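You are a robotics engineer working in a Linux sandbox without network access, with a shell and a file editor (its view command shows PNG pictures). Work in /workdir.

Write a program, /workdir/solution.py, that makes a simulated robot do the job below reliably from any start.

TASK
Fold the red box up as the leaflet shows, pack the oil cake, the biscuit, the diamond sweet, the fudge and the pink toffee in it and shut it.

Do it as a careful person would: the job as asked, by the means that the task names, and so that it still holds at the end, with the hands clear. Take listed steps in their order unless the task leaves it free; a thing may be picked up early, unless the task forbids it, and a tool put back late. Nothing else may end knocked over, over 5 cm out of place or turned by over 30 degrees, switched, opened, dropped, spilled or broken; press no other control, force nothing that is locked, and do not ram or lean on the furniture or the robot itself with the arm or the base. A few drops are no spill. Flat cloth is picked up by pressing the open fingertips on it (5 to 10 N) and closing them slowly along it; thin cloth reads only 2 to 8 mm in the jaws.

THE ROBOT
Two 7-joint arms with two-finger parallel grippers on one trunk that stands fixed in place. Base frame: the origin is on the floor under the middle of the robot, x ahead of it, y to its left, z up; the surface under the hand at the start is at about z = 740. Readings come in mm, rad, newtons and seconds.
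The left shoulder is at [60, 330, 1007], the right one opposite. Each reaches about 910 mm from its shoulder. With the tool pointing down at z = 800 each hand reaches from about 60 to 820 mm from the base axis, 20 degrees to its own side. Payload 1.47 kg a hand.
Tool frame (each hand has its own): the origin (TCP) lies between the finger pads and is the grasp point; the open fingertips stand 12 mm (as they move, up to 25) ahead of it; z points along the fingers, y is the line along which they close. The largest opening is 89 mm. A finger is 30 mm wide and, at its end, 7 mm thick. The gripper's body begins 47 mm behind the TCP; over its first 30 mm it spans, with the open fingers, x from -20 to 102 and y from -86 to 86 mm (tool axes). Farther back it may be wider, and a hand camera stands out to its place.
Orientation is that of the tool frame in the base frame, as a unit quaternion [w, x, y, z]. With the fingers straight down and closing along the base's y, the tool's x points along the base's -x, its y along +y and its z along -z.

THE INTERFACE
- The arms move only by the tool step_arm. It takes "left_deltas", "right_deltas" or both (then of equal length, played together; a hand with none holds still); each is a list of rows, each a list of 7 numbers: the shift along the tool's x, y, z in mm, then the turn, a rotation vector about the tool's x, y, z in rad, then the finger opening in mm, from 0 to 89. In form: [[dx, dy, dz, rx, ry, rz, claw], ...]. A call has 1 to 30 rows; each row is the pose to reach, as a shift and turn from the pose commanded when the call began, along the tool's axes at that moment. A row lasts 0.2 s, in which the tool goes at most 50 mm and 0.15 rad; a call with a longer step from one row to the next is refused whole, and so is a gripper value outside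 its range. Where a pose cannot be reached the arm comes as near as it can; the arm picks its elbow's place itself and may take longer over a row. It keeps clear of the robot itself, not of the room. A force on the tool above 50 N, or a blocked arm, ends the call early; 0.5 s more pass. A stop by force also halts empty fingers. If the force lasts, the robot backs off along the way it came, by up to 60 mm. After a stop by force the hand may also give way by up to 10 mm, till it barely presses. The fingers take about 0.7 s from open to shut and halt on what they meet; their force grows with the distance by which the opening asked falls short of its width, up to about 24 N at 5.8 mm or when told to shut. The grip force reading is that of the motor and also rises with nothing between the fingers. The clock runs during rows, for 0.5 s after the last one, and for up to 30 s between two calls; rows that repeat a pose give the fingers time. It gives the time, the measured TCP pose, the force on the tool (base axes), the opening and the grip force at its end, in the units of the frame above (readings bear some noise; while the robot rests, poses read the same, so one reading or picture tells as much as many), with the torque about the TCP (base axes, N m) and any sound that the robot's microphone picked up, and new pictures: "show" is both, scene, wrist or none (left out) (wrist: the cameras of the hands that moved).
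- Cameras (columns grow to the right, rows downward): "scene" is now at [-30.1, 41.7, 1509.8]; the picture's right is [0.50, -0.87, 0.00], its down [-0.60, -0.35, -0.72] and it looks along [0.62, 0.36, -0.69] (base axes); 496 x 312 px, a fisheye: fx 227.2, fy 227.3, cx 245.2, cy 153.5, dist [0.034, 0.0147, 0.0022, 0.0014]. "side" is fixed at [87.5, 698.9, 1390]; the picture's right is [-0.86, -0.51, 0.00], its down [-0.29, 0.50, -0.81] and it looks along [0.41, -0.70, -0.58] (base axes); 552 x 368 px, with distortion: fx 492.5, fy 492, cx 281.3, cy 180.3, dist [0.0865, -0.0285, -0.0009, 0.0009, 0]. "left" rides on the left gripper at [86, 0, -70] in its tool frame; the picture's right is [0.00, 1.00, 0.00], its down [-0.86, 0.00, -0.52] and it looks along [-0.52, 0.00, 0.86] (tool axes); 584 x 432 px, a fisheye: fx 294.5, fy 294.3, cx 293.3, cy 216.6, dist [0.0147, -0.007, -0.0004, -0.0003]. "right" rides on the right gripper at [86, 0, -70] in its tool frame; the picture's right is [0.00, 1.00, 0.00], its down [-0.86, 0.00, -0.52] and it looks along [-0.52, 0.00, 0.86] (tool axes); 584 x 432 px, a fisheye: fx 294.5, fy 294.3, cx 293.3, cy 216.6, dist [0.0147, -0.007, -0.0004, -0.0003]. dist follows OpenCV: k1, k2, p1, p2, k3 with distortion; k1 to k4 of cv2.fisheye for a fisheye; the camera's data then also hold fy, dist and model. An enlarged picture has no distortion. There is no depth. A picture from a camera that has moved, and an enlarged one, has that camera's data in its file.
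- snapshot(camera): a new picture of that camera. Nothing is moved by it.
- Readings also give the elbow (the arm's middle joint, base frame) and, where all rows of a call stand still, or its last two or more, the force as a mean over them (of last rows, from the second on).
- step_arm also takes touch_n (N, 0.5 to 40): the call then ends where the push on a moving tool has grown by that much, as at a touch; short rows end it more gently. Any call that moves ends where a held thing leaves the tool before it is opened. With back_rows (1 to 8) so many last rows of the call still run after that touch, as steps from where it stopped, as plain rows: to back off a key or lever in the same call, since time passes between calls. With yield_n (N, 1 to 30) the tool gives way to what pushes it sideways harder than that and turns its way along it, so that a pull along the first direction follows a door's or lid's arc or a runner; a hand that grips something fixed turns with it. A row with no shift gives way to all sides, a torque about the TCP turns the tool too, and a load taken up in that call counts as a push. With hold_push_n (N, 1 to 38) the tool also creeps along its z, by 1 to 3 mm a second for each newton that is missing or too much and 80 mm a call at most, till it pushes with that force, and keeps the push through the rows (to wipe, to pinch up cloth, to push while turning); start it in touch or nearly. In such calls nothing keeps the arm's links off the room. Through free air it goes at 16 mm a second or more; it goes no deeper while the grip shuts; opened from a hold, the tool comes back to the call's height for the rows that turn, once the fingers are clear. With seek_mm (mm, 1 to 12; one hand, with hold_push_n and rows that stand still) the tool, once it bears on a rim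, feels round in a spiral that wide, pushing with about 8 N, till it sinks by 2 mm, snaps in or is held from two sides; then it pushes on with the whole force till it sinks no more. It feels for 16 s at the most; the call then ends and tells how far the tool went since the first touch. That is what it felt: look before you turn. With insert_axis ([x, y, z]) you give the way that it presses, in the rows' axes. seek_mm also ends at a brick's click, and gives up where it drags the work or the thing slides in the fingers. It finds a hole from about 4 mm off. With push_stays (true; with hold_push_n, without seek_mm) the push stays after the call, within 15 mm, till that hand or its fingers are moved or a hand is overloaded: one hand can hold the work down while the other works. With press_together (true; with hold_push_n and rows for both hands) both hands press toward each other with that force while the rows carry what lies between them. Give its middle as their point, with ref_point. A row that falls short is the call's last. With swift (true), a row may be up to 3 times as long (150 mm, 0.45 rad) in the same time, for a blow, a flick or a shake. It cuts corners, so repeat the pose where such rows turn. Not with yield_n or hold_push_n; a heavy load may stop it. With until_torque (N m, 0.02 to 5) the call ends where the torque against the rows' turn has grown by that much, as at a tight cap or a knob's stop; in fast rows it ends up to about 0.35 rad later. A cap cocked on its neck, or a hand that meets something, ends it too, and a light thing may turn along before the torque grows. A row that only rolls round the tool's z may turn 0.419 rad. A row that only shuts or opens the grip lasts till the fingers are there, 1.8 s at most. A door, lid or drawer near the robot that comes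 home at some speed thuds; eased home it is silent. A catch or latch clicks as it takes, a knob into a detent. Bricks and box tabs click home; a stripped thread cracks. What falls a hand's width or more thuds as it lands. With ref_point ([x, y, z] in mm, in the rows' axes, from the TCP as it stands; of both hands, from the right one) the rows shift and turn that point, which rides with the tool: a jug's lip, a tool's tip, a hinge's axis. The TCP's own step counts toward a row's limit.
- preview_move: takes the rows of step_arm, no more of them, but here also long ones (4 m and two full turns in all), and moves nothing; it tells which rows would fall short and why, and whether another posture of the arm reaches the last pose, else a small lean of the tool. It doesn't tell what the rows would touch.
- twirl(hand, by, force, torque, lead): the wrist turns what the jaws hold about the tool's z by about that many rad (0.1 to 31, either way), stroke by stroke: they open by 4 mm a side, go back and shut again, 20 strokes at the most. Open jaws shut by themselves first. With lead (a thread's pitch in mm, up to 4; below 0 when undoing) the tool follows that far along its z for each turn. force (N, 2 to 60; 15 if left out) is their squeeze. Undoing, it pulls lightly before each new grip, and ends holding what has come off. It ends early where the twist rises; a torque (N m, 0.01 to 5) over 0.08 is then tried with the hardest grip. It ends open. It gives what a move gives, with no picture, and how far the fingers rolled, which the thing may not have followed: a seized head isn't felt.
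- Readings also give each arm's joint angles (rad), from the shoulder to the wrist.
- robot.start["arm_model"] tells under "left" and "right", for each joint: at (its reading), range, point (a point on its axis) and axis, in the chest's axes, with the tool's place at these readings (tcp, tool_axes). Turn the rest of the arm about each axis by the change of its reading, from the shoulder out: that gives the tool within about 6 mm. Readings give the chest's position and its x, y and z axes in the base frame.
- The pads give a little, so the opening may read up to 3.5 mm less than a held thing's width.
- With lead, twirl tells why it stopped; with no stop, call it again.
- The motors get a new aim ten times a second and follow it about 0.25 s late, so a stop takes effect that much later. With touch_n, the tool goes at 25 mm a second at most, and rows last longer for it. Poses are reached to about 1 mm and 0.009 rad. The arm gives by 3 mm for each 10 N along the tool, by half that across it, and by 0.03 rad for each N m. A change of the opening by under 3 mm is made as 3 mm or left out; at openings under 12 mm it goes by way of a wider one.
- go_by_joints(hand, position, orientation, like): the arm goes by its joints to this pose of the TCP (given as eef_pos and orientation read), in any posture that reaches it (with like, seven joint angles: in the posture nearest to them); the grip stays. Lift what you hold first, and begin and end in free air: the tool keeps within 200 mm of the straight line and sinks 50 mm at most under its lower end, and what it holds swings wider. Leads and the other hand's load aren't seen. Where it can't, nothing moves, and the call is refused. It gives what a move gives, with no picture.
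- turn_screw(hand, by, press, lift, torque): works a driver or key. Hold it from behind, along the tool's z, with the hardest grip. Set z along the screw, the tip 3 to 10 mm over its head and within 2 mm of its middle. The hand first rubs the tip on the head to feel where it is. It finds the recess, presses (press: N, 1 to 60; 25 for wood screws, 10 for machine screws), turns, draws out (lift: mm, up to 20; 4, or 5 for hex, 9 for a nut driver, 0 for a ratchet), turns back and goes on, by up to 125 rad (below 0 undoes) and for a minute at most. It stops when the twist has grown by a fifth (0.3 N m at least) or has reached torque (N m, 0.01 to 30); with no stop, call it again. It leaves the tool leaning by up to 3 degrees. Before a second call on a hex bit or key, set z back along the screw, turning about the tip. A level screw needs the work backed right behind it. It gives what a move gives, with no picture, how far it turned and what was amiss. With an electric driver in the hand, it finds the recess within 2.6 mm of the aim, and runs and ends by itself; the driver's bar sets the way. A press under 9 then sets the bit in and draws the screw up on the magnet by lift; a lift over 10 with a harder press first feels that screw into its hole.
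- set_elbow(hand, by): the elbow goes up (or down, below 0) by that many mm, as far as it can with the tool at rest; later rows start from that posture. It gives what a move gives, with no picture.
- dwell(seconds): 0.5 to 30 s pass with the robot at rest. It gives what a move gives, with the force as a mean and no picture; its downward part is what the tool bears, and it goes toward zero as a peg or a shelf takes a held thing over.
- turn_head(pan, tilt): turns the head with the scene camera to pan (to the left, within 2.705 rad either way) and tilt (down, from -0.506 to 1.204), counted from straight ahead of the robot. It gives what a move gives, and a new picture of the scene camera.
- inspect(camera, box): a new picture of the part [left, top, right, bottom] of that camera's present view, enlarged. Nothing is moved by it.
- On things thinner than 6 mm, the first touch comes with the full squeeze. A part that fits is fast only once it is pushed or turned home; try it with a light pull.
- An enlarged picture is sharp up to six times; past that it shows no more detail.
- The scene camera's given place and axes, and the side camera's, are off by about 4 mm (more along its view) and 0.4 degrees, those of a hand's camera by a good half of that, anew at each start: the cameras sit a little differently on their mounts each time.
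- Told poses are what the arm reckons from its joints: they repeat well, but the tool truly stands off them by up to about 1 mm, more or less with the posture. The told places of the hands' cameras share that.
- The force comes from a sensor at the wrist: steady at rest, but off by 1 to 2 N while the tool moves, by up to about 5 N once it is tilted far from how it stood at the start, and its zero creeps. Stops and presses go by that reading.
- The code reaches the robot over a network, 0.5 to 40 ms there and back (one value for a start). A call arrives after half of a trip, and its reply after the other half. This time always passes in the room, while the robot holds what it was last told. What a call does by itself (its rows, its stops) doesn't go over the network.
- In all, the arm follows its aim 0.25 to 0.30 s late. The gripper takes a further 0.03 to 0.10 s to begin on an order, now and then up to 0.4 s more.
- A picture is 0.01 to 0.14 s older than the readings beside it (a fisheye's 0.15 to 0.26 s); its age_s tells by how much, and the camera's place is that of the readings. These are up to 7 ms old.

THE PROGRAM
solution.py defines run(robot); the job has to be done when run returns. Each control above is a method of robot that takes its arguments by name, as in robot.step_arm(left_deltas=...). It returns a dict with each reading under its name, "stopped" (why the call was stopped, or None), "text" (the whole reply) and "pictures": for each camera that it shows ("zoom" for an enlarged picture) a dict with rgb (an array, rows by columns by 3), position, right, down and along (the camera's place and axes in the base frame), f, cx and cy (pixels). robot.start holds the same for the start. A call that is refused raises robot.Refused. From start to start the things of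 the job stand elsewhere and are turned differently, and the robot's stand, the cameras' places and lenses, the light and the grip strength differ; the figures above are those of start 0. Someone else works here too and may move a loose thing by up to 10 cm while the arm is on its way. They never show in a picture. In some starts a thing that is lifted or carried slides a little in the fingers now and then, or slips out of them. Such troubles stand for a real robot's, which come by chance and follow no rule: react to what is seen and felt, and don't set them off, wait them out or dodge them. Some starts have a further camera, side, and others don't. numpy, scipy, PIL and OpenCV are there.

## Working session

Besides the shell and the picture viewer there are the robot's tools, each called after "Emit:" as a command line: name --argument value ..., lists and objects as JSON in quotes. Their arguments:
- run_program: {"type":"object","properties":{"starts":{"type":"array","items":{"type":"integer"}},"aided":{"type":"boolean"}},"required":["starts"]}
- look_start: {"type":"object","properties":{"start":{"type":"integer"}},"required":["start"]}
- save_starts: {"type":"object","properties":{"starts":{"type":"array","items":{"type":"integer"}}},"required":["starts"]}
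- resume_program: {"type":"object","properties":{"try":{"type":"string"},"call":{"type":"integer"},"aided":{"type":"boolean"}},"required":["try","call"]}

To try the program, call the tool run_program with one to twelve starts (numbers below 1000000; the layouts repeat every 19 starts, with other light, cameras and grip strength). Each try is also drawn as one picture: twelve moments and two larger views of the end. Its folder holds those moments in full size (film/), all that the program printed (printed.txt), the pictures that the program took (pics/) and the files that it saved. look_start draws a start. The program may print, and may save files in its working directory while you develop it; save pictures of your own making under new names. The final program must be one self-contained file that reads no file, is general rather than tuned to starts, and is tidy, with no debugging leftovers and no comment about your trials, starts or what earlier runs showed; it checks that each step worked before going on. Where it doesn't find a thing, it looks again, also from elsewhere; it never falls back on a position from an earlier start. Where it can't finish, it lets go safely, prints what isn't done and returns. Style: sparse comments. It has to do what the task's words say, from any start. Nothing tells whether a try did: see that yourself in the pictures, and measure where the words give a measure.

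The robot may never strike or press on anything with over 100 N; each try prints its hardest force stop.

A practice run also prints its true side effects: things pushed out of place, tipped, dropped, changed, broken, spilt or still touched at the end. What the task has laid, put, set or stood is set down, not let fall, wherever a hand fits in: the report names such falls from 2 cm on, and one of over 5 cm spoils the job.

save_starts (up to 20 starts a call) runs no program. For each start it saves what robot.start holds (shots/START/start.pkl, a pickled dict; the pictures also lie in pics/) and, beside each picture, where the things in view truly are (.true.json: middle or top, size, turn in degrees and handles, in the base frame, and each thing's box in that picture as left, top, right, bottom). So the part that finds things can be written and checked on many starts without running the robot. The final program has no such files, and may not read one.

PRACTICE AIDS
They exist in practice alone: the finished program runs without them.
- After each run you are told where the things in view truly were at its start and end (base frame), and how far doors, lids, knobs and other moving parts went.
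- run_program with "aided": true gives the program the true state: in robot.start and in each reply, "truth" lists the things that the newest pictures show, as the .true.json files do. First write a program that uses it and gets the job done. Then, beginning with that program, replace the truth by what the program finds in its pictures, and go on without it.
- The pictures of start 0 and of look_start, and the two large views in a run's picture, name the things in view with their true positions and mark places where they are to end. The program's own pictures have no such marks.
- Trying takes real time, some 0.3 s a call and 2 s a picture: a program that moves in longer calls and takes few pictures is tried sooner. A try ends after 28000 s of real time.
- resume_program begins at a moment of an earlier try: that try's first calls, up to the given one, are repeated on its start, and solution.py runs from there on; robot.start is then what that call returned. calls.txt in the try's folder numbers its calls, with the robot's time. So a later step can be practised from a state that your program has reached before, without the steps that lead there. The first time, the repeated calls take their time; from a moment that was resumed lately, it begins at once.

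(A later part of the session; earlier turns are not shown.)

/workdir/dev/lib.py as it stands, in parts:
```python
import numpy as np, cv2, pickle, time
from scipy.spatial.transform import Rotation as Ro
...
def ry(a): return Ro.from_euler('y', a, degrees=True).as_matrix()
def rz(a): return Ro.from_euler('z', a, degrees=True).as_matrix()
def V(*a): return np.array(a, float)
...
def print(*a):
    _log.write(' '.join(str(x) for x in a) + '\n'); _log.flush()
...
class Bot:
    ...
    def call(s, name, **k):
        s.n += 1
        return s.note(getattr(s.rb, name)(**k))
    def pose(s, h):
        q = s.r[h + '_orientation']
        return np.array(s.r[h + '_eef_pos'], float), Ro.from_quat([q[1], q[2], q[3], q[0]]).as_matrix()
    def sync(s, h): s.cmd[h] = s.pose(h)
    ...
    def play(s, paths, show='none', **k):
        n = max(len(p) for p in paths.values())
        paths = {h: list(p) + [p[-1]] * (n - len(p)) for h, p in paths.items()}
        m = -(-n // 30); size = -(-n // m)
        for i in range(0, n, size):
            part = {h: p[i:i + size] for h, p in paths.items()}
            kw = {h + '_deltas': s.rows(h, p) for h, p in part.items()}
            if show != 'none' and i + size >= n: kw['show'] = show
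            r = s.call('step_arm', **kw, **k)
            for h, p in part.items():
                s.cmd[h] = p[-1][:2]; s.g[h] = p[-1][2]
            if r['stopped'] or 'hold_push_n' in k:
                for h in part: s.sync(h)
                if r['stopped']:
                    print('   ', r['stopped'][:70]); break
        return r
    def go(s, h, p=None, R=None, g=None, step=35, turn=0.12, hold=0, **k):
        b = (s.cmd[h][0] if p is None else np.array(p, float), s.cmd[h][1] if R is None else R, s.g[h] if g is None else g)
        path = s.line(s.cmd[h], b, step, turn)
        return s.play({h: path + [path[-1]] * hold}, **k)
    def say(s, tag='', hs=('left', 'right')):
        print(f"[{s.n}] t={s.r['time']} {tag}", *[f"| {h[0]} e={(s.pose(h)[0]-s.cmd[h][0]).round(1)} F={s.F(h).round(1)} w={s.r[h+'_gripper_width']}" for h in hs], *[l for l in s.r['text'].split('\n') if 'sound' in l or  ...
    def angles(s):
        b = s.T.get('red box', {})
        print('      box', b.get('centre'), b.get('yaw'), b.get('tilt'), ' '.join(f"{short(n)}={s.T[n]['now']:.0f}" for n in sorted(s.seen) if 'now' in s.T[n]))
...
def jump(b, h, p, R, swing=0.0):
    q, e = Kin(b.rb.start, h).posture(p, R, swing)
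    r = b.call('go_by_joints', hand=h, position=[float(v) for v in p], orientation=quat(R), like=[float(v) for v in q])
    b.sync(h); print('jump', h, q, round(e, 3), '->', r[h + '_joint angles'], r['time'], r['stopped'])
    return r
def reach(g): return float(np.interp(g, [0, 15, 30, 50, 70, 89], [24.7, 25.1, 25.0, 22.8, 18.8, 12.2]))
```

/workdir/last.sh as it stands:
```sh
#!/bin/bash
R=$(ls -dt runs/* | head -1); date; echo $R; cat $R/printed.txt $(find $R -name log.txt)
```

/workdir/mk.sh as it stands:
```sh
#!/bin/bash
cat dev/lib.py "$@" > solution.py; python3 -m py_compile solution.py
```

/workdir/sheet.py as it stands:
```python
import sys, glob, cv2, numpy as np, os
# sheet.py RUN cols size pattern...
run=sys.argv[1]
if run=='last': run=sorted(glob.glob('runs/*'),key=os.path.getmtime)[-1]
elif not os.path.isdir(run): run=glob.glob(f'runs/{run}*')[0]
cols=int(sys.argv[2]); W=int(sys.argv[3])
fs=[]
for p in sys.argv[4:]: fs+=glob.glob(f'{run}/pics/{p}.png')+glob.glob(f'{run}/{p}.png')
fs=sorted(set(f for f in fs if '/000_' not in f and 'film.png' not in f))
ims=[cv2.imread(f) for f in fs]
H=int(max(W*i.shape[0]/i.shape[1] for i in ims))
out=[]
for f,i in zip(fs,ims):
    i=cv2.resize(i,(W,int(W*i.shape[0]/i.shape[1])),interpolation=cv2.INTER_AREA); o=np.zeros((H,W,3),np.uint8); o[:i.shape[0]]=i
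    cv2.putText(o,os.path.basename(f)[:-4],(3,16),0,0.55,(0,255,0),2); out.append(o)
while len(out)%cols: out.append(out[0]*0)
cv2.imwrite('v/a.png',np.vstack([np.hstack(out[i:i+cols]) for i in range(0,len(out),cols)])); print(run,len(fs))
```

Emit:
run_program --starts '[1]' --aided true

```text
start 1: the program ran to its end; ended at 41 s after 26 calls; force stops 0; side effects: sweet box is still touched; picture: runs/006_start1/film.png
truly, at the start (base frame, mm): red box middle [466.0, -104.0, 741.0], turned -91.0 degrees; oil cake middle [642.0, 264.0, 762.0], turned 102.0 degrees; red box inside top [468.0, -104.0, 743.0], turned -91.0 degrees; biscuit middle [617.0, 185.0, 756.0], turned 102.0 degrees; diamond sweet middle [562.0, 247.0, 756.0], turned 110.0 degrees; fudge middle [536.0, 168.0, 758.0], turned -174.0 degrees; pink toffee middle [482.0, 230.0, 757.0], turned 95.0 degrees; red box back wall middle [573.0, -106.0, 741.0], turned to -0.0 degrees (shut 90.0, open 0.0); red box left back ear middle [574.0, 1.0, 741.0], turned to 0.0 degrees (shut 90.0, open 0.0); red box left side middle [468.0, 3.0, 741.0], turned to -0.0 degrees (shut 90.0, open 0.0); cotton wick middle [445.0, 352.0, 757.0], turned 90.0 degrees; cotton wick middle [395.0, 352.0, 757.0], turned 90.0 degrees; cotton wick middle [495.0, 352.0, 757.0], turned 90.0 degrees; red box right back ear middle [570.0, -212.0, 741.0], turned to 0.0 degrees (shut 90.0, open 0.0); red box right side middle [464.0, -210.0, 741.0], turned to -0.0 degrees (shut 90.0, open 0.0); red box lid middle [674.0, -108.0, 741.0], turned to 0.0 degrees (shut 90.0, open 0.0)
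truly, at the end (base frame, mm): red box middle [468.0, -105.0, 741.0], turned -91.0 degrees; oil cake middle [642.0, 264.0, 762.0], turned 102.0 degrees; red box inside top [469.0, -105.0, 743.0], turned -91.0 degrees; biscuit middle [617.0, 185.0, 756.0], turned 102.0 degrees; diamond sweet middle [562.0, 247.0, 756.0], turned 110.0 degrees; fudge middle [536.0, 168.0, 758.0], turned -174.0 degrees; pink toffee middle [482.0, 230.0, 757.0], turned 95.0 degrees; red box right side middle [466.0, -211.0, 744.0], turned to 4.6 degrees (shut 90.0, open 0.0); red box left side middle [469.0, 2.0, 742.0], turned to 1.0 degrees (shut 90.0, open 0.0); red box right front ear middle [358.0, -210.0, 743.0], turned to -0.1 degrees (shut 90.0, open 0.0); red box back wall middle [574.0, -107.0, 741.0], turned to 0.0 degrees (shut 90.0, open 0.0); red box right back ear middle [572.0, -213.0, 743.0], turned to -0.1 degrees (shut 90.0, open 0.0); red box front wall middle [361.0, -103.0, 742.0], turned to 0.2 degrees (shut 90.0, open 0.0); red box left back ear middle [576.0, 0.0, 742.0], turned to 0.0 degrees (shut 90.0, open 0.0); red box left front ear middle [362.0, 3.0, 742.0], turned to 0.0 degrees (shut 90.0, open 0.0); red box wall top middle [332.0, -103.0, 742.0], turned to -0.0 degrees (shut 90.0, open 0.0)
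truly, parts that move: red box back wall turns from 90 (shut) to 0 (open) degrees: -0 at the start, -0 to 1.1 on the way, 0 at the end; red box left back ear turns from 90 (shut) to 0 (open) degrees: 0 at the start, 0 to 0 on the way, 0 at the end; red box left side turns from 90 (shut) to 0 (open) degrees: -0 at the start, -0 to 3.2 on the way, 1 at the end; red box right back ear turns from 90 (shut) to 0 (open) degrees: 0 at the start, -0.1 to 0 on the way, -0.1 at the end; red box right side turns from 90 (shut) to 0 (open) degrees: -0 at the start, -0 to 12.4 on the way, 4.6 at the end; red box lid turns from 90 (shut) to 0 (open) degrees: 0 at the start, 0 to 0 on the way, 0 at the end; red box right front ear turns from 90 (shut) to 0 (open) degrees: -0 at the start, -0.1 to -0 on the way, -0.1 at the end; red box front wall turns from 90 (shut) to 0 (open) degrees: -0 at the start, -0 to 0.3 on the way, 0.2 at the end
```

```bash
cd /workdir; ./last.sh | cut -c1-230; python3 sheet.py last 2 500 '*'
```

```text
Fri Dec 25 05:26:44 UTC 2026
runs/006_start1
jump right [ 0.14 -0.04  0.01  2.43  0.15  0.74  0.05] 0.0 -> [-0.04, -0.045, 0.187, 2.435, 0.161, 0.74, 0.045] 3.8 None
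jump left [0.57 0.24 0.06 2.14 0.48 0.62 1.8 ] 0.0 -> [0.565, 0.241, 0.063, 2.136, 0.482, 0.616, 1.801] 9.4 None
      box [466.0, -104.0, 741.0] -91.0 0 BW=-0 FW=-0 LBE=0 LFE=-0 LS=-0 RBE=0 RFE=-0 RS=-0 WT=-0
    stopped in row 6 (left hand): the force on the tool changed by as much
[5] t=12.6 left touch | l e=[0. 0. 0.] F=[-0.1 -0.1  0.6] w=69.8 | r e=[0.1 0.3 0. ] F=[ 0.2  0.1 -0.2] w=88.9
[6] t=14.3 left press | l e=[0. 0. 0.] F=[-1.3  3.5  9.8] w=71.6 | r e=[-0.1  0.4  0.1] F=[ 0.2  0.1 -0.2] w=88.9
ight_wrist_torque: [0.0, 0.05, 0.01]
right_gripper_width: 88.9
right_grasp_force: 0.0
right_joint angles: [-0.04, -0.045, 0.187, 2.433, 0.161, 0.74, 0.044]
right_elbow: [99.2, -322.0, 1302.0]
left joints allow a turn about the tool's z of: [5.934, -1.571]
chest position: [-0.1, 0.2, 1006.9]
chest axes: [[1.0, 0.0, 0.0002], [0.0, 1.0, -0.0001], [-0.0002, 0.0001, 1.0]]
head pan, tilt: [0.504, 1.201]
    stopped in row 7 (right hand): the force on the tool changed by as muc
[8] t=17.4 right touch | l e=[ 0.1 -0.1  0. ] F=[-1.7  3.7 11.1] w=71.6 | r e=[0. 0. 0.] F=[0.3 0.3 0.4] w=60.1
z0 1.078090678310332
[10] t=19.4 x=131 | l e=[ 0.1 -0.2  0. ] F=[-1.4  3.7 11.2] w=71.6 | r e=[-1.1 -1.  -0.3] F=[-0.5 -1.9  0. ] w=60.5
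      box [467.0, -105.0, 741.0] -91.0 0 BW=0 FW=0 LBE=0 LFE=0 LS=0 RBE=0 RFE=-0 RS=0 WT=-0
[11] t=20.6 x=130 | l e=[ 0.1 -0.2  0. ] F=[-1.4  3.7 11.2] w=71.6 | r e=[-1.  -1.9 -0.3] F=[-0.4 -3.   0. ] w=60.5
      box [467.0, -105.0, 741.0] -91.0 0 BW=0 FW=0 LBE=0 LFE=0 LS=0 RBE=0 RFE=-0 RS=0 WT=-0
[12] t=21.7 x=129 | l e=[ 0.1 -0.2  0. ] F=[-1.4  3.8 11.1] w=71.6 | r e=[-0.9 -2.5 -0.4] F=[-1.  -4.9  0.5] w=60.8
      box [467.0, -105.0, 741.0] -91.0 0 BW=0 FW=0 LBE=0 LFE=0 LS=0 RBE=0 RFE=-0 RS=0 WT=-0
[13] t=23.1 a=5 | l e=[ 0.1 -0.2  0. ] F=[-1.5  3.8 11.2] w=71.6 | r e=[-0.5 -2.7 -1. ] F=[-0.1 -5.  -1.2] w=60.8
      box [467.0, -105.0, 741.0] -91.0 0 BW=0 FW=0 LBE=0 LFE=0 LS=0 RBE=0 RFE=-0 RS=4 WT=-0
[14] t=24.4 a=10 | l e=[ 0.2 -0.1  0.1] F=[-1.5  3.9 11.4] w=71.6 | r e=[-0.7 -2.6 -1.3] F=[ 0.  -4.9 -1.8] w=60.8
      box [467.0, -105.0, 742.0] -91.0 0 BW=0 FW=0 LBE=0 LFE=0 LS=0 RBE=0 RFE=-0 RS=7 WT=-0
[15] t=26.0 a=20 | l e=[0.  0.3 0.7] F=[-1.6  3.9 11.8] w=71.6 | r e=[-0.9 -3.6 -1.6] F=[ 0.5 -6.  -1.6] w=61.2
      box [467.0, -105.0, 744.0] -91.0 2 BW=1 FW=0 LBE=0 LFE=0 LS=2 RBE=0 RFE=-0 RS=9 WT=-0
[16] t=27.5 a=30 | l e=[-0.1  0.8  1.4] F=[-1.5  4.3 11.6] w=71.3 | r e=[-0.9 -5.  -1.5] F=[ 0.6 -8.6 -1.3] w=61.6
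      box [467.0, -104.0, 746.0] -91.0 3 BW=1 FW=0 LBE=0 LFE=0 LS=3 RBE=0 RFE=-0 RS=12 WT=-0
[17] t=29.5 a=45 | l e=[ 0.   0.7 -0.1] F=[-0.6  3.6  8.9] w=71.6 | r e=[-0.8 -0.4 -0.1] F=[ 0.3 -1.1 -0. ] w=60.1
      box [467.0, -104.0, 741.0] -91.0 0 BW=0 FW=0 LBE=0 LFE=0 LS=1 RBE=-0 RFE=-0 RS=5 WT=-0
[18] t=31.4 a=60 | l e=[ 0.   0.3 -0.1] F=[-0.8  4.  10.7] w=71.6 | r e=[-0.6 -0.4  0.1] F=[ 0.1  0.1 -0.2] w=60.1
      box [467.0, -104.0, 741.0] -91.0 0 BW=0 FW=0 LBE=0 LFE=0 LS=1 RBE=-0 RFE=-0 RS=5 WT=-0
      box [467.0, -104.0, 741.0] -91.0 0 BW=0 FW=0 LBE=0 LFE=0 LS=1 RBE=-0 RFE=-0 RS=5 WT=-0
[20] t=32.6 down | l e=[ 0.   0.2 -0.1] F=[-0.8  3.9 10.7] w=71.6 | r e=[-0.6 -0.1 -0.1] F=[ 0.6  0.4 -0.2] w=60.1
      box [467.0, -105.0, 741.0] -91.0 0 BW=0 FW=0 LBE=0 LFE=0 LS=1 RBE=-0 RFE=-0 RS=5 WT=-0
[21] t=34.1 x=90 | l e=[ 0.  -0.1  0. ] F=[-0.8  3.7 10.6] w=71.6 | r e=[-0.3  0.2  0.2] F=[0.3 0.3 0.1] w=60.1
      box [467.0, -105.0, 741.0] -91.0 0 BW=0 FW=0 LBE=0 LFE=0 LS=1 RBE=-0 RFE=-0 RS=5 WT=-0
[22] t=35.5 x=82 | l e=[ 0.  -0.1  0. ] F=[-0.8  3.6 10.7] w=71.3 | r e=[-0.4  0.2 -0.6] F=[ 0.4  0.3 -0.1] w=60.1
      box [467.0, -105.0, 741.0] -91.0 0 BW=0 FW=0 LBE=0 LFE=0 LS=1 RBE=-0 RFE=-0 RS=5 WT=-0
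[23] t=37.4 back | l e=[ 0.  -0.2  0. ] F=[-0.7  3.4 10.5] w=71.3 | r e=[-0.1 -0.2 -0.6] F=[0.2 0.1 0. ] w=60.1
      box [467.0, -105.0, 741.0] -91.0 0 BW=0 FW=0 LBE=0 LFE=0 LS=1 RBE=-0 RFE=-0 RS=5 WT=-0
      box [468.0, -105.0, 741.0] -91.0 0 BW=0 FW=0 LBE=0 LFE=0 LS=1 RBE=-0 RFE=-0 RS=5 WT=-0
      box [468.0, -105.0, 741.0] -91.0 0 BW=0 FW=0 LBE=0 LFE=0 LS=1 RBE=-0 RFE=-0 RS=5 WT=-0
      box [468.0, -105.0, 741.0] -91.0 0 BW=0 FW=0 LBE=0 LFE=0 LS=1 RBE=-0 RFE=-0 RS=5 WT=-0
runs/006_start1 4
```

```bash
cd /workdir; cat > dev/e3.py <<'EOF'
def run(robot):
    b = Bot(robot)
    c = V(466.4, -104, 740); Rb = rz(-91.0)
    B = lambda *p: c + Rb @ V(*p)
    T0 = np.array([[0, 1, 0], [1, 0, 0], [0, 0, -1.]])
    RL = Rb @ ry(-30) @ rz(90) @ T0
    RR = Rb @ ry(7) @ T0
    jump(b, 'right', B(150, 0, 100), RR)
    jump(b, 'left', B(-40, 0, 100), RL)
    b.call('snapshot', camera='side'); b.angles()
    tipL = lambda *p: B(*p) - RL[:, 2] * reach(70)
    b.go('left', tipL(20, 0, 25), RL, g=70)
    b.go('left', tipL(20, 0, 0), step=4, touch_n=2); b.say('left touch')
    r = b.go('left', hold=5, hold_push_n=14, push_stays=True, insert_axis=[float(v) for v in RL.T @ V(0, 0, -1)]); b.say('left press'); b.angles()
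    g = 30
    tipR = lambda *p, R=RR: B(*p) - R @ V(0, g / 2, reach(g))
    b.go('right', tipR(138, 0, 10), RR, g=g)
    b.go('right', tipR(138, 0, -5), step=3, touch_n=2); b.say('right touch')
    z0 = b.cmd['right'][0][2] - tipR(136, 0, 0)[2]; print('z0', z0)
    b.go('right', tipR(138, 0, z0 + 0.3), hold=1)
    b.go('right', tipR(125, 0, z0 + 0.3), step=2, touch_n=3); b.say('edge')
    x = (Rb.T @ (b.cmd['right'][0] - tipR(0, 0, 0)))[0]; print('edge at', x)
    r = x - 81.5 - 2.5
    for a in (0, 10, 20, 30, 45, 60):
        b.go('right', tipR(81.5 + r * np.cos(np.radians(a)), 0, z0 + 0.3 + r * np.sin(np.radians(a))), step=3, hold=2); b.say(f'a={a}'); b.angles()
    b.call('snapshot', camera='right'); b.angles()
    b.go('right', tipR(120, 0, 60), hold=2); b.say('off'); b.angles()
    b.call('dwell', seconds=3); b.angles()
    # push with the back of the near finger
    g = 0
    R2 = Rb @ ry(25) @ T0
    b.go('right', tipR(150, 0, 70, R=R2), R2, g=0)
    b.go('right', tipR(150, 0, 30, R=R2))
    for x in (110, 100, 90, 80, 70):
        b.go('right', tipR(x, 0, 33, R=R2), step=8, hold=2); b.say(f'x={x}'); b.angles()
        b.go('right', tipR(x + 25, 0, 33, R=R2), step=10, hold=2); b.say(f'back'); b.angles()
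    b.call('dwell', seconds=20); b.angles()
    b.call('snapshot', camera='right'); b.angles()
    b.call('snapshot', camera='side'); b.angles()
EOF
./mk.sh dev/e3.py
```

```text
(no output)
```

Emit:
run_program --starts '[1]' --aided true

```text
start 1: the program ran to its end; ended at 75 s after 34 calls; force stops 0; side effects: sweet box is still touched; picture: runs/007_start1/film.png
truly, at the start (base frame, mm): red box middle [466.0, -104.0, 741.0], turned -91.0 degrees; oil cake middle [642.0, 264.0, 762.0], turned 102.0 degrees; red box inside top [468.0, -104.0, 743.0], turned -91.0 degrees; biscuit middle [617.0, 185.0, 756.0], turned 102.0 degrees; diamond sweet middle [562.0, 247.0, 756.0], turned 110.0 degrees; fudge middle [536.0, 168.0, 758.0], turned -174.0 degrees; pink toffee middle [482.0, 230.0, 757.0], turned 95.0 degrees; red box back wall middle [573.0, -106.0, 741.0], turned to -0.0 degrees (shut 90.0, open 0.0); red box left back ear middle [574.0, 1.0, 741.0], turned to 0.0 degrees (shut 90.0, open 0.0); red box left side middle [468.0, 3.0, 741.0], turned to -0.0 degrees (shut 90.0, open 0.0); cotton wick middle [445.0, 352.0, 757.0], turned 90.0 degrees; cotton wick middle [395.0, 352.0, 757.0], turned 90.0 degrees; cotton wick middle [495.0, 352.0, 757.0], turned 90.0 degrees; red box right back ear middle [570.0, -212.0, 741.0], turned to 0.0 degrees (shut 90.0, open 0.0); red box right side middle [464.0, -210.0, 741.0], turned to -0.0 degrees (shut 90.0, open 0.0); red box lid middle [674.0, -108.0, 741.0], turned to 0.0 degrees (shut 90.0, open 0.0)
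truly, at the end (base frame, mm): red box middle [467.0, -105.0, 741.0], turned -91.0 degrees; oil cake middle [642.0, 264.0, 762.0], turned 102.0 degrees; red box inside top [468.0, -105.0, 743.0], turned -91.0 degrees; biscuit middle [617.0, 185.0, 756.0], turned 102.0 degrees; diamond sweet middle [562.0, 247.0, 756.0], turned 110.0 degrees; fudge middle [536.0, 168.0, 758.0], turned -174.0 degrees; pink toffee middle [482.0, 230.0, 757.0], turned 95.0 degrees; red box right side middle [465.0, -212.0, 741.0], turned to 0.0 degrees (shut 90.0, open 0.0); red box back wall middle [573.0, -107.0, 741.0], turned to 0.0 degrees (shut 90.0, open 0.0); red box front wall middle [360.0, -103.0, 741.0], turned to 0.0 degrees (shut 90.0, open 0.0); red box right front ear middle [357.0, -210.0, 742.0], turned to 0.1 degrees (shut 90.0, open 0.0); red box right back ear middle [571.0, -213.0, 742.0], turned to 0.1 degrees (shut 90.0, open 0.0); red box left side middle [468.0, 2.0, 741.0], turned to 0.0 degrees (shut 90.0, open 0.0); red box wall top middle [332.0, -103.0, 742.0], turned to -0.0 degrees (shut 90.0, open 0.0); red box left back ear middle [575.0, 0.0, 742.0], turned to 0.0 degrees (shut 90.0, open 0.0); red box left front ear middle [361.0, 3.0, 742.0], turned to -0.0 degrees (shut 90.0, open 0.0)
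truly, parts that move: red box back wall turns from 90 (shut) to 0 (open) degrees: -0 at the start, -0 to -0 on the way, 0 at the end; red box left back ear turns from 90 (shut) to 0 (open) degrees: 0 at the start, 0 to 0 on the way, 0 at the end; red box left side turns from 90 (shut) to 0 (open) degrees: -0 at the start, -0 to -0 on the way, 0 at the end; red box right back ear turns from 90 (shut) to 0 (open) degrees: 0 at the start, 0 to 0.1 on the way, 0.1 at the end; red box right side turns from 90 (shut) to 0 (open) degrees: -0 at the start, -0 to -0 on the way, 0 at the end; red box lid turns from 90 (shut) to 0 (open) degrees: 0 at the start, 0 to 0 on the way, 0 at the end; red box right front ear turns from 90 (shut) to 0 (open) degrees: -0 at the start, -0 to 0.1 on the way, 0.1 at the end; red box front wall turns from 90 (shut) to 0 (open) degrees: -0 at the start, -0 to -0 on the way, 0 at the end
```

```bash
cd /workdir; ./last.sh | cut -c1-230; python3 sheet.py last 2 500 '*'
```

```text
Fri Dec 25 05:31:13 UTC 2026
runs/007_start1
jump right [0.13 0.   0.01 2.45 0.19 0.68 0.01] 0.0 -> [-0.023, 0.0, 0.162, 2.456, 0.197, 0.672, 0.007] 3.7 None
jump left [0.58 0.35 0.11 2.09 0.82 0.51 1.55] 0.0 -> [0.593, 0.347, 0.098, 2.087, 0.815, 0.52, 1.552] 9.1 None
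      box [466.0, -104.0, 741.0] -91.0 0 BW=-0 FW=-0 LBE=0 LFE=-0 LS=-0 RBE=0 RFE=-0 RS=-0 WT=-0
    stopped in row 6 (left hand): the force on the tool changed by as much
[5] t=12.0 left touch | l e=[0. 0. 0.] F=[0.4 0.5 0.8] w=69.8 | r e=[0.2 0.6 0.3] F=[ 0.3  0.2 -0.1] w=88.9
[6] t=13.8 left press | l e=[0. 0. 0.] F=[-2.   3.3 11.7] w=72.0 | r e=[0.  0.7 0.4] F=[ 0.3  0.2 -0.1] w=88.9
      box [466.0, -104.0, 741.0] -91.0 0 BW=0 FW=0 LBE=0 LFE=0 LS=0 RBE=0 RFE=0 RS=0 WT=-0
    stopped in row 6 (right hand): the force on the tool changed by as muc
[8] t=16.9 right touch | l e=[ 0.1 -0.1  0. ] F=[-2.5  3.6 14.1] w=72.0 | r e=[0. 0. 0.] F=[0.2 0.  0.3] w=29.5
z0 0.9583060578897857
    stopped in row 6 (right hand): the force on the tool changed by as muc
[10] t=19.7 edge | l e=[ 0.1 -0.1  0. ] F=[-2.5  3.5 14.4] w=72.0 | r e=[0. 0. 0.] F=[0.4 0.8 2.1] w=29.5
edge at 130.14089343292952
[11] t=21.0 a=0 | l e=[ 0.1 -0.1  0. ] F=[-2.3  3.4 14.3] w=72.0 | r e=[ 1.4 -1.5  1.7] F=[ 0.6 -2.3  7.3] w=29.9
      box [466.0, -104.0, 741.0] -91.0 0 BW=0 FW=0 LBE=0 LFE=0 LS=0 RBE=0 RFE=0 RS=-0 WT=-0
[12] t=22.6 a=10 | l e=[ 0.1 -0.2  0. ] F=[-2.4  3.6 14.4] w=72.0 | r e=[-0.3  0.1 -2.1] F=[0.2 0.2 0.1] w=29.5
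      box [466.0, -104.0, 741.0] -91.0 0 BW=0 FW=0 LBE=0 LFE=0 LS=0 RBE=0 RFE=0 RS=0 WT=-0
[13] t=24.1 a=20 | l e=[ 0.1 -0.2  0. ] F=[-2.4  3.5 14.4] w=72.0 | r e=[-0.4  0.1 -2. ] F=[ 0.4  0.2 -0.1] w=29.5
      box [466.0, -104.0, 741.0] -91.0 0 BW=0 FW=0 LBE=0 LFE=0 LS=0 RBE=0 RFE=0 RS=0 WT=-0
[14] t=25.7 a=30 | l e=[ 0.1 -0.2  0. ] F=[-2.4  3.5 14.3] w=72.0 | r e=[-0.5 -0.2 -2. ] F=[ 0.2  0.3 -0.1] w=29.5
      box [466.0, -105.0, 741.0] -91.0 0 BW=0 FW=0 LBE=0 LFE=0 LS=0 RBE=0 RFE=0 RS=0 WT=-0
[15] t=27.6 a=45 | l e=[ 0.1 -0.2  0. ] F=[-2.3  3.4 14.3] w=72.0 | r e=[-0.5 -0.  -1.7] F=[ 0.3  0.1 -0.1] w=29.5
      box [466.0, -105.0, 741.0] -91.0 0 BW=0 FW=0 LBE=0 LFE=0 LS=0 RBE=0 RFE=0 RS=0 WT=-0
[16] t=29.6 a=60 | l e=[ 0.1 -0.3  0. ] F=[-2.3  3.3 14.3] w=72.0 | r e=[-0.8 -0.2 -2. ] F=[ 0.2  0.2 -0.1] w=29.5
      box [466.0, -105.0, 741.0] -91.0 0 BW=0 FW=0 LBE=0 LFE=0 LS=0 RBE=0 RFE=0 RS=0 WT=-0
      box [466.0, -105.0, 741.0] -91.0 0 BW=0 FW=0 LBE=0 LFE=0 LS=0 RBE=0 RFE=0 RS=0 WT=-0
[18] t=30.7 off | l e=[ 0.1 -0.3  0. ] F=[-2.3  3.3 14.3] w=72.0 | r e=[-0.8 -0.1 -1.8] F=[0.  0.1 0. ] w=29.5
      box [466.0, -105.0, 741.0] -91.0 0 BW=0 FW=0 LBE=0 LFE=0 LS=0 RBE=0 RFE=0 RS=0 WT=-0
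      box [466.0, -105.0, 741.0] -91.0 0 BW=0 FW=0 LBE=0 LFE=0 LS=0 RBE=0 RFE=0 RS=0 WT=-0
[22] t=38.5 x=110 | l e=[ 0.1 -0.4  0.1] F=[-2.2  3.  14.3] w=72.0 | r e=[-0.5  0.  -2. ] F=[ 0.   0.3 -0.3] w=0.0
      box [466.0, -105.0, 741.0] -91.0 0 BW=0 FW=0 LBE=0 LFE=0 LS=0 RBE=0 RFE=0 RS=0 WT=-0
[23] t=40.0 back | l e=[ 0.1 -0.4  0. ] F=[-2.2  3.1 14.3] w=72.0 | r e=[-0.1 -0.3 -2.3] F=[ 0.2  0.  -0.2] w=0.0
      box [466.0, -105.0, 741.0] -91.0 0 BW=0 FW=0 LBE=0 LFE=0 LS=0 RBE=0 RFE=0 RS=0 WT=-0
[24] t=42.0 x=100 | l e=[ 0.2 -0.4  0.1] F=[-2.1  2.9 14.2] w=72.0 | r e=[-0.8 -0.4 -1.6] F=[ 0.2  0.2 -0.1] w=0.0
      box [466.0, -105.0, 741.0] -91.0 0 BW=0 FW=0 LBE=0 LFE=0 LS=0 RBE=0 RFE=0 RS=0 WT=-0
[25] t=43.5 back | l e=[ 0.2 -0.5  0.1] F=[-2.1  3.  14.2] w=72.0 | r e=[-0.6 -0.1 -1.8] F=[ 0.3  0.2 -0.3] w=0.0
      box [466.0, -105.0, 741.0] -91.0 0 BW=0 FW=0 LBE=0 LFE=0 LS=0 RBE=0 RFE=0 RS=0 WT=-0
[26] t=45.5 x=90 | l e=[ 0.2 -0.5  0.1] F=[-2.   2.9 14.2] w=72.0 | r e=[-0.  -0.3 -1.9] F=[ 0.3  0.3 -0.3] w=0.0
      box [466.0, -105.0, 741.0] -91.0 0 BW=0 FW=0 LBE=0 LFE=0 LS=0 RBE=0 RFE=0 RS=0 WT=-0
[27] t=47.0 back | l e=[ 0.2 -0.5  0.1] F=[-2.   2.9 14.2] w=72.0 | r e=[-0.5 -0.2 -2.1] F=[ 0.3  0.2 -0.2] w=0.0
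      box [467.0, -105.0, 741.0] -91.0 0 BW=0 FW=0 LBE=0 LFE=0 LS=0 RBE=0 RFE=0 RS=0 WT=-0
[28] t=49.0 x=80 | l e=[ 0.2 -0.5  0.1] F=[-2.   2.7 14.2] w=72.0 | r e=[-0.2 -0.2 -2.1] F=[ 0.1  0.2 -0.2] w=0.0
      box [467.0, -105.0, 741.0] -91.0 0 BW=0 FW=0 LBE=0 LFE=0 LS=0 RBE=0 RFE=0 RS=0 WT=-0
[29] t=50.5 back | l e=[ 0.4 -0.7  0.2] F=[-1.9  2.8 14.2] w=72.0 | r e=[-0.4 -0.3 -1.5] F=[ 0.2  0.3 -0.3] w=0.0
      box [467.0, -105.0, 741.0] -91.0 0 BW=0 FW=0 LBE=0 LFE=-0 LS=0 RBE=0 RFE=0 RS=0 WT=-0
[30] t=52.5 x=70 | l e=[ 0.4 -0.7  0.2] F=[-1.8  2.6 14.2] w=72.0 | r e=[-0.7  0.  -1.7] F=[ 0.1  0.3 -0.2] w=0.0
      box [467.0, -105.0, 741.0] -91.0 0 BW=0 FW=0 LBE=0 LFE=-0 LS=0 RBE=0 RFE=0 RS=0 WT=-0
[31] t=54.0 back | l e=[ 0.4 -0.7  0.2] F=[-1.9  2.7 14.2] w=72.0 | r e=[-0.6 -0.4 -2.1] F=[ 0.2  0.3 -0.4] w=0.0
      box [467.0, -105.0, 741.0] -91.0 0 BW=0 FW=0 LBE=0 LFE=-0 LS=0 RBE=0 RFE=0 RS=0 WT=-0
      box [467.0, -105.0, 741.0] -91.0 0 BW=0 FW=0 LBE=0 LFE=-0 LS=0 RBE=0 RFE=0 RS=0 WT=-0
      box [467.0, -105.0, 741.0] -91.0 0 BW=0 FW=0 LBE=0 LFE=-0 LS=0 RBE=0 RFE=0 RS=0 WT=-0
      box [467.0, -105.0, 741.0] -91.0 0 BW=0 FW=0 LBE=0 LFE=-0 LS=0 RBE=0 RFE=0 RS=0 WT=-0
runs/007_start1 4
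```

```bash
cd /workdir; python3 - <<'EOF'
s=open('dev/lib.py').read()
s=s.replace("""            for h, p in part.items():
                s.cmd[h] = p[-1][:2]; s.g[h] = p[-1][2]
            if r['stopped'] or 'hold_push_n' in k:
                for h in part: s.sync(h)
                if r['stopped']:
                    print('   ', r['stopped'][:70]); break
""","""            row = re.search(r'in row (\\d+)', r['stopped'] or '')
            for h, p in part.items():
                if row and "on the row's line" in r['stopped']:
                    j = int(row.group(1)) - 1; pts = [s.cmd[h]] + [x[:2] for x in p]; m = s.pose(h)[0]; best = None
                    for a, c in zip(pts[max(0, j - 3):j + 1], pts[max(0, j - 3) + 1:j + 2]):
                        d = c[0] - a[0]; t = np.clip((m - a[0]) @ d / (d @ d + 1e-9), 0, 1); x = a[0] + t * d
                        if best is None or np.linalg.norm(x - m) < best[0]:
                            best = (np.linalg.norm(x - m), x, a[1] @ Ro.from_rotvec(t * Ro.from_matrix(a[1].T @ c[1]).as_rotvec()).as_matrix())
                    s.cmd[h] = best[1:]; s.g[h] = p[j][2]
                    continue
                s.cmd[h] = p[-1][:2]; s.g[h] = p[-1][2]
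                if r['stopped'] or 'hold_push_n' in k: s.sync(h)
            if r['stopped']:
                if 'changed by as much' not in r['stopped']: print('   ', r['stopped'][:300])
                break
""").replace("import numpy as np, cv2, pickle, time","import numpy as np, cv2, pickle, time, re")
open('dev/lib.py','w').write(s)
EOF
cat > dev/e4.py <<'EOF'
def run(robot):
    b = Bot(robot)
    c = V(466.4, -104, 740); Rb = rz(-91.0)
    B = lambda *p: c + Rb @ V(*p)
    T0 = np.array([[0, 1, 0], [1, 0, 0], [0, 0, -1.]])
    RL = Rb @ ry(-30) @ rz(90) @ T0
    jump(b, 'right', B(150, 0, 100), Rb @ T0)
    jump(b, 'left', B(-40, 0, 100), RL)
    b.call('snapshot', camera='side'); b.angles()
    tipL = lambda *p: B(*p) - RL[:, 2] * reach(70)
    b.go('left', tipL(20, 0, 25), RL, g=70)
    b.go('left', tipL(20, 0, 0), step=4, touch_n=2); b.say('left touch')
    r = b.go('left', hold=5, hold_push_n=14, push_stays=True, insert_axis=[float(v) for v in RL.T @ V(0, 0, -1)]); b.say('left press'); b.angles()
    for g, tilt, off, lift in ((30, 7, 15, 0), (60, 4, 30, 0), (0, -5, -7, 0), (0, 0, -7, 1), (50, 5, 25, 1)):
        print('---', g, tilt)
        RR = Rb @ ry(tilt) @ T0
        tipR = lambda *p, R=RR: B(*p) - R @ V(0, off, reach(g))
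        b.go('right', tipR(138, 0, 10), RR, g=g, hold=2)
        b.go('right', tipR(138, 0, -5), step=3, touch_n=2); b.say('touch', ['right'])
        z0 = b.cmd['right'][0][2] - tipR(136, 0, 0)[2]; print('z0', z0)
        for x in (132, 130, 128):
            b.go('right', tipR(x, 0, z0 - .3), step=2, hold=2); b.say(f'x={x}', ['right'])
        if lift:
            r = 128 - 81.5
            for a in (10, 20, 30, 45, 60):
                b.go('right', tipR(81.5 + r * np.cos(np.radians(a)), 0, z0 - 0.3 + r * np.sin(np.radians(a))), step=3, hold=2); b.say(f'a={a}'); b.angles()
                if b.T['red box right side']['now'] < a / 3: break
            else: break
        b.go('right', b.cmd['right'][0] + Rb @ V(10, 0, 3))
    b.call('snapshot', camera='right'); b.angles()
    b.go('right', tipR(125, 0, 60), hold=2); b.say('off'); b.angles()
    b.call('dwell', seconds=3); b.angles()
    g = 0
    R2 = Rb @ ry(25) @ T0; off = -7
    b.go('right', tipR(150, 0, 70, R=R2), R2, g=0)
    b.go('right', tipR(150, 0, 30, R=R2))
    for x in (105, 95, 85, 75, 65):
        b.go('right', tipR(x, 0, 33, R=R2), step=8, hold=2); b.say(f'x={x}'); b.angles()
        b.go('right', tipR(x + 25, 0, 33, R=R2), step=10, hold=2); b.angles()
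    b.call('dwell', seconds=10); b.angles()
    b.call('snapshot', camera='right'); b.angles()
    b.call('snapshot', camera='side'); b.angles()
EOF
./mk.sh dev/e4.py
```

```text
(no output)
```

Emit:
run_program --starts '[1]' --aided true

```text
start 1: the program ran to its end; ended at 94 s after 58 calls; force stops 0; side effects: sweet box is still touched; picture: runs/008_start1/film.png
truly, at the start (base frame, mm): red box middle [466.0, -104.0, 741.0], turned -91.0 degrees; oil cake middle [642.0, 264.0, 762.0], turned 102.0 degrees; red box inside top [468.0, -104.0, 743.0], turned -91.0 degrees; biscuit middle [617.0, 185.0, 756.0], turned 102.0 degrees; diamond sweet middle [562.0, 247.0, 756.0], turned 110.0 degrees; fudge middle [536.0, 168.0, 758.0], turned -174.0 degrees; pink toffee middle [482.0, 230.0, 757.0], turned 95.0 degrees; red box back wall middle [573.0, -106.0, 741.0], turned to -0.0 degrees (shut 90.0, open 0.0); red box left back ear middle [574.0, 1.0, 741.0], turned to 0.0 degrees (shut 90.0, open 0.0); red box left side middle [468.0, 3.0, 741.0], turned to -0.0 degrees (shut 90.0, open 0.0); cotton wick middle [445.0, 352.0, 757.0], turned 90.0 degrees; cotton wick middle [395.0, 352.0, 757.0], turned 90.0 degrees; cotton wick middle [495.0, 352.0, 757.0], turned 90.0 degrees; red box right back ear middle [570.0, -212.0, 741.0], turned to 0.0 degrees (shut 90.0, open 0.0); red box right side middle [464.0, -210.0, 741.0], turned to -0.0 degrees (shut 90.0, open 0.0); red box lid middle [674.0, -108.0, 741.0], turned to 0.0 degrees (shut 90.0, open 0.0)
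truly, at the end (base frame, mm): red box middle [467.0, -105.0, 741.0], turned -91.0 degrees; oil cake middle [642.0, 264.0, 762.0], turned 102.0 degrees; red box inside top [468.0, -105.0, 743.0], turned -91.0 degrees; biscuit middle [617.0, 185.0, 756.0], turned 102.0 degrees; diamond sweet middle [562.0, 247.0, 756.0], turned 110.0 degrees; fudge middle [536.0, 168.0, 758.0], turned -174.0 degrees; pink toffee middle [482.0, 230.0, 757.0], turned 95.0 degrees; red box right side middle [465.0, -211.0, 741.0], turned to 0.0 degrees (shut 90.0, open 0.0); red box back wall middle [573.0, -107.0, 741.0], turned to 0.0 degrees (shut 90.0, open 0.0); red box front wall middle [360.0, -103.0, 741.0], turned to 0.0 degrees (shut 90.0, open 0.0); red box right back ear middle [571.0, -213.0, 741.0], turned to 0.0 degrees (shut 90.0, open 0.0); red box right front ear middle [357.0, -209.0, 742.0], turned to 0.0 degrees (shut 90.0, open 0.0); red box left side middle [468.0, 2.0, 741.0], turned to 0.0 degrees (shut 90.0, open 0.0); red box wall top middle [331.0, -103.0, 742.0], turned to -0.0 degrees (shut 90.0, open 0.0); red box left back ear middle [575.0, 0.0, 742.0], turned to 0.0 degrees (shut 90.0, open 0.0); red box left front ear middle [361.0, 4.0, 742.0], turned to -0.0 degrees (shut 90.0, open 0.0)
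truly, parts that move: red box back wall turns from 90 (shut) to 0 (open) degrees: -0 at the start, -0 to -0 on the way, 0 at the end; red box left back ear turns from 90 (shut) to 0 (open) degrees: 0 at the start, 0 to 0 on the way, 0 at the end; red box left side turns from 90 (shut) to 0 (open) degrees: -0 at the start, -0 to -0 on the way, 0 at the end; red box right back ear turns from 90 (shut) to 0 (open) degrees: 0 at the start, 0 to 0 on the way, 0 at the end; red box right side turns from 90 (shut) to 0 (open) degrees: -0 at the start, -0 to 8.2 on the way, 0 at the end; red box lid turns from 90 (shut) to 0 (open) degrees: 0 at the start, 0 to 0 on the way, 0 at the end; red box right front ear turns from 90 (shut) to 0 (open) degrees: -0 at the start, -0 to -0 on the way, 0 at the end; red box front wall turns from 90 (shut) to 0 (open) degrees: -0 at the start, -0 to -0 on the way, 0 at the end
```

```bash
cd /workdir; ./last.sh | cut -c1-230; python3 sheet.py last 2 500 '*'
```

```text
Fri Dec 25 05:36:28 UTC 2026
runs/008_start1
jump right [ 0.19  0.01 -0.    2.43 -0.    0.7   0.2 ] 0.0 -> [0.021, 0.012, 0.164, 2.431, -0.002, 0.703, 0.204] 3.9 None
jump left [0.58 0.35 0.11 2.09 0.82 0.51 1.55] 0.0 -> [0.581, 0.346, 0.112, 2.093, 0.822, 0.513, 1.543] 9.3 None
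      box [466.0, -104.0, 741.0] -91.0 0 BW=-0 FW=-0 LBE=0 LFE=-0 LS=-0 RBE=0 RFE=-0 RS=-0 WT=-0
[5] t=12.4 left touch | l e=[ 0.2 -0.1 -0. ] F=[0.3 0.  0.8] w=69.8 | r e=[0. 0. 0.] F=[0.2 0.3 0. ] w=88.9
[6] t=14.1 left press | l e=[0. 0. 0.] F=[-2.4  3.4 12.1] w=72.0 | r e=[-0.2  0.1  0.1] F=[0.3 0.2 0. ] w=88.9
      box [466.0, -104.0, 741.0] -91.0 0 BW=0 FW=0 LBE=0 LFE=0 LS=0 RBE=0 RFE=0 RS=0 WT=-0
--- 30 7
[8] t=17.1 touch | r e=[-0.5  0.3 -0. ] F=[0.2 0.  0.4] w=29.5
z0 1.058306058120479
[9] t=18.9 x=132 | r e=[ 0.2 -0.1  0.3] F=[ 0.1 -1.1  2.4] w=29.9
[10] t=20.0 x=130 | r e=[-0.3 -0.7  0.1] F=[ 0.7 -2.3  0.7] w=30.2
[11] t=21.2 x=128 | r e=[-0.4 -2.3 -0. ] F=[-0.2 -5.   1.2] w=31.0
--- 60 4
[14] t=24.7 touch | r e=[-0.2  0.1 -0. ] F=[0.1 0.2 0.2] w=59.8
z0 1.1579735424866158
[15] t=26.5 x=132 | r e=[-0.5  0.1  0.3] F=[ 0.2  0.  -0. ] w=59.8
[16] t=27.6 x=130 | r e=[-0.  -1.1  0.2] F=[ 0.3 -1.1  1.7] w=60.1
[17] t=28.8 x=128 | r e=[-0.1 -2.8  0.1] F=[ 1.4 -4.1  0.3] w=60.5
--- 0 -5
[20] t=32.5 touch | r e=[-0.4  0.4 -0. ] F=[0.2 0.4 0.1] w=0.0
z0 -0.3160992420491766
[21] t=34.3 x=132 | r e=[0.5 0.1 0.6] F=[-0.5  0.3  1.4] w=0.0
[22] t=35.4 x=130 | r e=[-0.5 -0.9  0.4] F=[-0.1 -2.   0.5] w=0.0
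[23] t=36.6 x=128 | r e=[-0.6 -2.6  0.4] F=[-0.8 -4.6  1.1] w=0.0
--- 0 0
[26] t=40.3 touch | r e=[-0.4  0.4 -0. ] F=[0.1 0.2 0.2] w=0.0
z0 3.999502951046452e-10
[27] t=42.1 x=132 | r e=[-0.5  0.1  0.5] F=[ 0.   0.1 -0. ] w=0.0
[28] t=43.2 x=130 | r e=[-0.1 -1.   0.5] F=[ 0.3 -1.1  1.7] w=0.0
[29] t=44.4 x=128 | r e=[-0.2 -2.5  0.5] F=[ 1.3 -4.   0.4] w=0.0
[30] t=45.9 a=10 | l e=[ 0.2 -0.4  0.1] F=[-2.2  3.1 13.5] w=71.6 | r e=[-0.3 -2.8 -1.7] F=[ 1.  -4.2 -1.7] w=0.0
      box [466.0, -104.0, 741.0] -91.0 0 BW=0 FW=0 LBE=0 LFE=0 LS=0 RBE=0 RFE=0 RS=7 WT=-0
[31] t=47.4 a=20 | l e=[ 0.2 -0.4  0.1] F=[-2.   2.9 13.4] w=71.6 | r e=[ 0.2 -0.1  0.2] F=[ 0.1  0.4 -0.1] w=0.0
      box [466.0, -104.0, 741.0] -91.0 0 BW=0 FW=0 LBE=0 LFE=0 LS=0 RBE=0 RFE=0 RS=0 WT=-0
--- 50 5
[34] t=51.0 touch | r e=[-0.2 -0.6 -0. ] F=[0.3 0.1 0. ] w=50.4
z0 0.7078673151034991
[35] t=52.9 x=132 | r e=[0.  0.1 0.5] F=[0.  0.1 0.2] w=50.4
[36] t=54.0 x=130 | r e=[ 0.1 -1.   0.4] F=[ 0.2 -1.2  0.2] w=50.4
[37] t=55.1 x=128 | r e=[ 0.1 -2.5  0.2] F=[ 0.6 -4.5  0.1] w=51.1
[38] t=56.7 a=10 | l e=[ 0.2 -0.5  0.1] F=[-2.   2.9 13.5] w=71.6 | r e=[ 0.  -2.4 -0.4] F=[ 1.2 -5.1 -1.7] w=51.1
      box [466.0, -105.0, 741.0] -91.0 0 BW=0 FW=0 LBE=0 LFE=0 LS=0 RBE=0 RFE=0 RS=8 WT=-0
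[39] t=58.2 a=20 | l e=[ 0.2 -0.5  0.2] F=[-1.9  2.8 13.3] w=71.6 | r e=[ 0.4 -0.1  0.2] F=[ 0.1  0.3 -0. ] w=50.4
      box [466.0, -105.0, 741.0] -91.0 0 BW=0 FW=0 LBE=0 LFE=0 LS=0 RBE=0 RFE=0 RS=0 WT=-0
      box [466.0, -105.0, 741.0] -91.0 0 BW=0 FW=0 LBE=0 LFE=0 LS=0 RBE=0 RFE=0 RS=0 WT=-0
[42] t=60.4 off | l e=[ 0.  -0.4 -0.1] F=[-1.9  2.7 13.3] w=71.6 | r e=[-0.1  0.6  0.2] F=[ 0.1  0.3 -0. ] w=50.4
      box [466.0, -105.0, 741.0] -91.0 0 BW=0 FW=0 LBE=0 LFE=0 LS=0 RBE=0 RFE=0 RS=0 WT=-0
      box [466.0, -105.0, 741.0] -91.0 0 BW=0 FW=0 LBE=0 LFE=0 LS=0 RBE=0 RFE=0 RS=0 WT=-0
[46] t=68.1 x=105 | l e=[ 0.  -0.5 -0.1] F=[-1.8  2.6 13.3] w=71.6 | r e=[ 0.   0.3 -0.1] F=[ 0.4  0.2 -0.4] w=0.0
      box [467.0, -105.0, 741.0] -91.0 0 BW=0 FW=0 LBE=0 LFE=-0 LS=0 RBE=0 RFE=0 RS=0 WT=-0
      box [467.0, -105.0, 741.0] -91.0 0 BW=0 FW=0 LBE=0 LFE=-0 LS=0 RBE=0 RFE=0 RS=0 WT=-0
[48] t=71.6 x=95 | l e=[ 0.  -0.5 -0.1] F=[-1.8  2.5 13.3] w=71.6 | r e=[-0.4  0.5  0.1] F=[ 0.3  0.2 -0.1] w=0.0
      box [467.0, -105.0, 741.0] -91.0 0 BW=0 FW=0 LBE=0 LFE=-0 LS=0 RBE=0 RFE=0 RS=0 WT=-0
      box [467.0, -105.0, 741.0] -91.0 0 BW=0 FW=0 LBE=0 LFE=-0 LS=0 RBE=0 RFE=0 RS=0 WT=-0
[50] t=75.1 x=85 | l e=[ 0.  -0.5 -0.1] F=[-1.7  2.5 13.2] w=71.6 | r e=[ 0.1 -0.  -0.3] F=[ 0.3  0.1 -0.2] w=0.0
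      box [467.0, -105.0, 741.0] -91.0 0 BW=0 FW=0 LBE=0 LFE=-0 LS=0 RBE=0 RFE=0 RS=0 WT=-0
      box [467.0, -105.0, 741.0] -91.0 0 BW=0 FW=0 LBE=0 LFE=-0 LS=0 RBE=0 RFE=0 RS=0 WT=-0
[52] t=78.6 x=75 | l e=[ 0.1 -0.6 -0.1] F=[-1.6  2.4 13.1] w=71.6 | r e=[-0.6 -0.3  0.3] F=[ 0.3  0.2 -0.3] w=0.0
      box [467.0, -105.0, 741.0] -91.0 0 BW=0 FW=0 LBE=0 LFE=-0 LS=0 RBE=0 RFE=0 RS=0 WT=-0
      box [467.0, -105.0, 741.0] -91.0 0 BW=0 FW=0 LBE=0 LFE=-0 LS=0 RBE=0 RFE=0 RS=0 WT=-0
[54] t=82.1 x=65 | l e=[ 0.1 -0.6 -0.1] F=[-1.6  2.4 13. ] w=71.6 | r e=[-0.7 -0.4  0.3] F=[ 0.4  0.3 -0.2] w=0.0
      box [467.0, -105.0, 741.0] -91.0 0 BW=0 FW=0 LBE=0 LFE=-0 LS=0 RBE=0 RFE=0 RS=0 WT=-0
      box [467.0, -105.0, 741.0] -91.0 0 BW=0 FW=0 LBE=0 LFE=-0 LS=0 RBE=0 RFE=0 RS=0 WT=-0
      box [467.0, -105.0, 741.0] -91.0 0 BW=0 FW=0 LBE=0 LFE=-0 LS=0 RBE=0 RFE=0 RS=0 WT=-0
      box [467.0, -105.0, 741.0] -91.0 0 BW=0 FW=0 LBE=0 LFE=-0 LS=0 RBE=0 RFE=0 RS=0 WT=-0
      box [467.0, -105.0, 741.0] -91.0 0 BW=0 FW=0 LBE=0 LFE=-0 LS=0 RBE=0 RFE=0 RS=0 WT=-0
runs/008_start1 4
```

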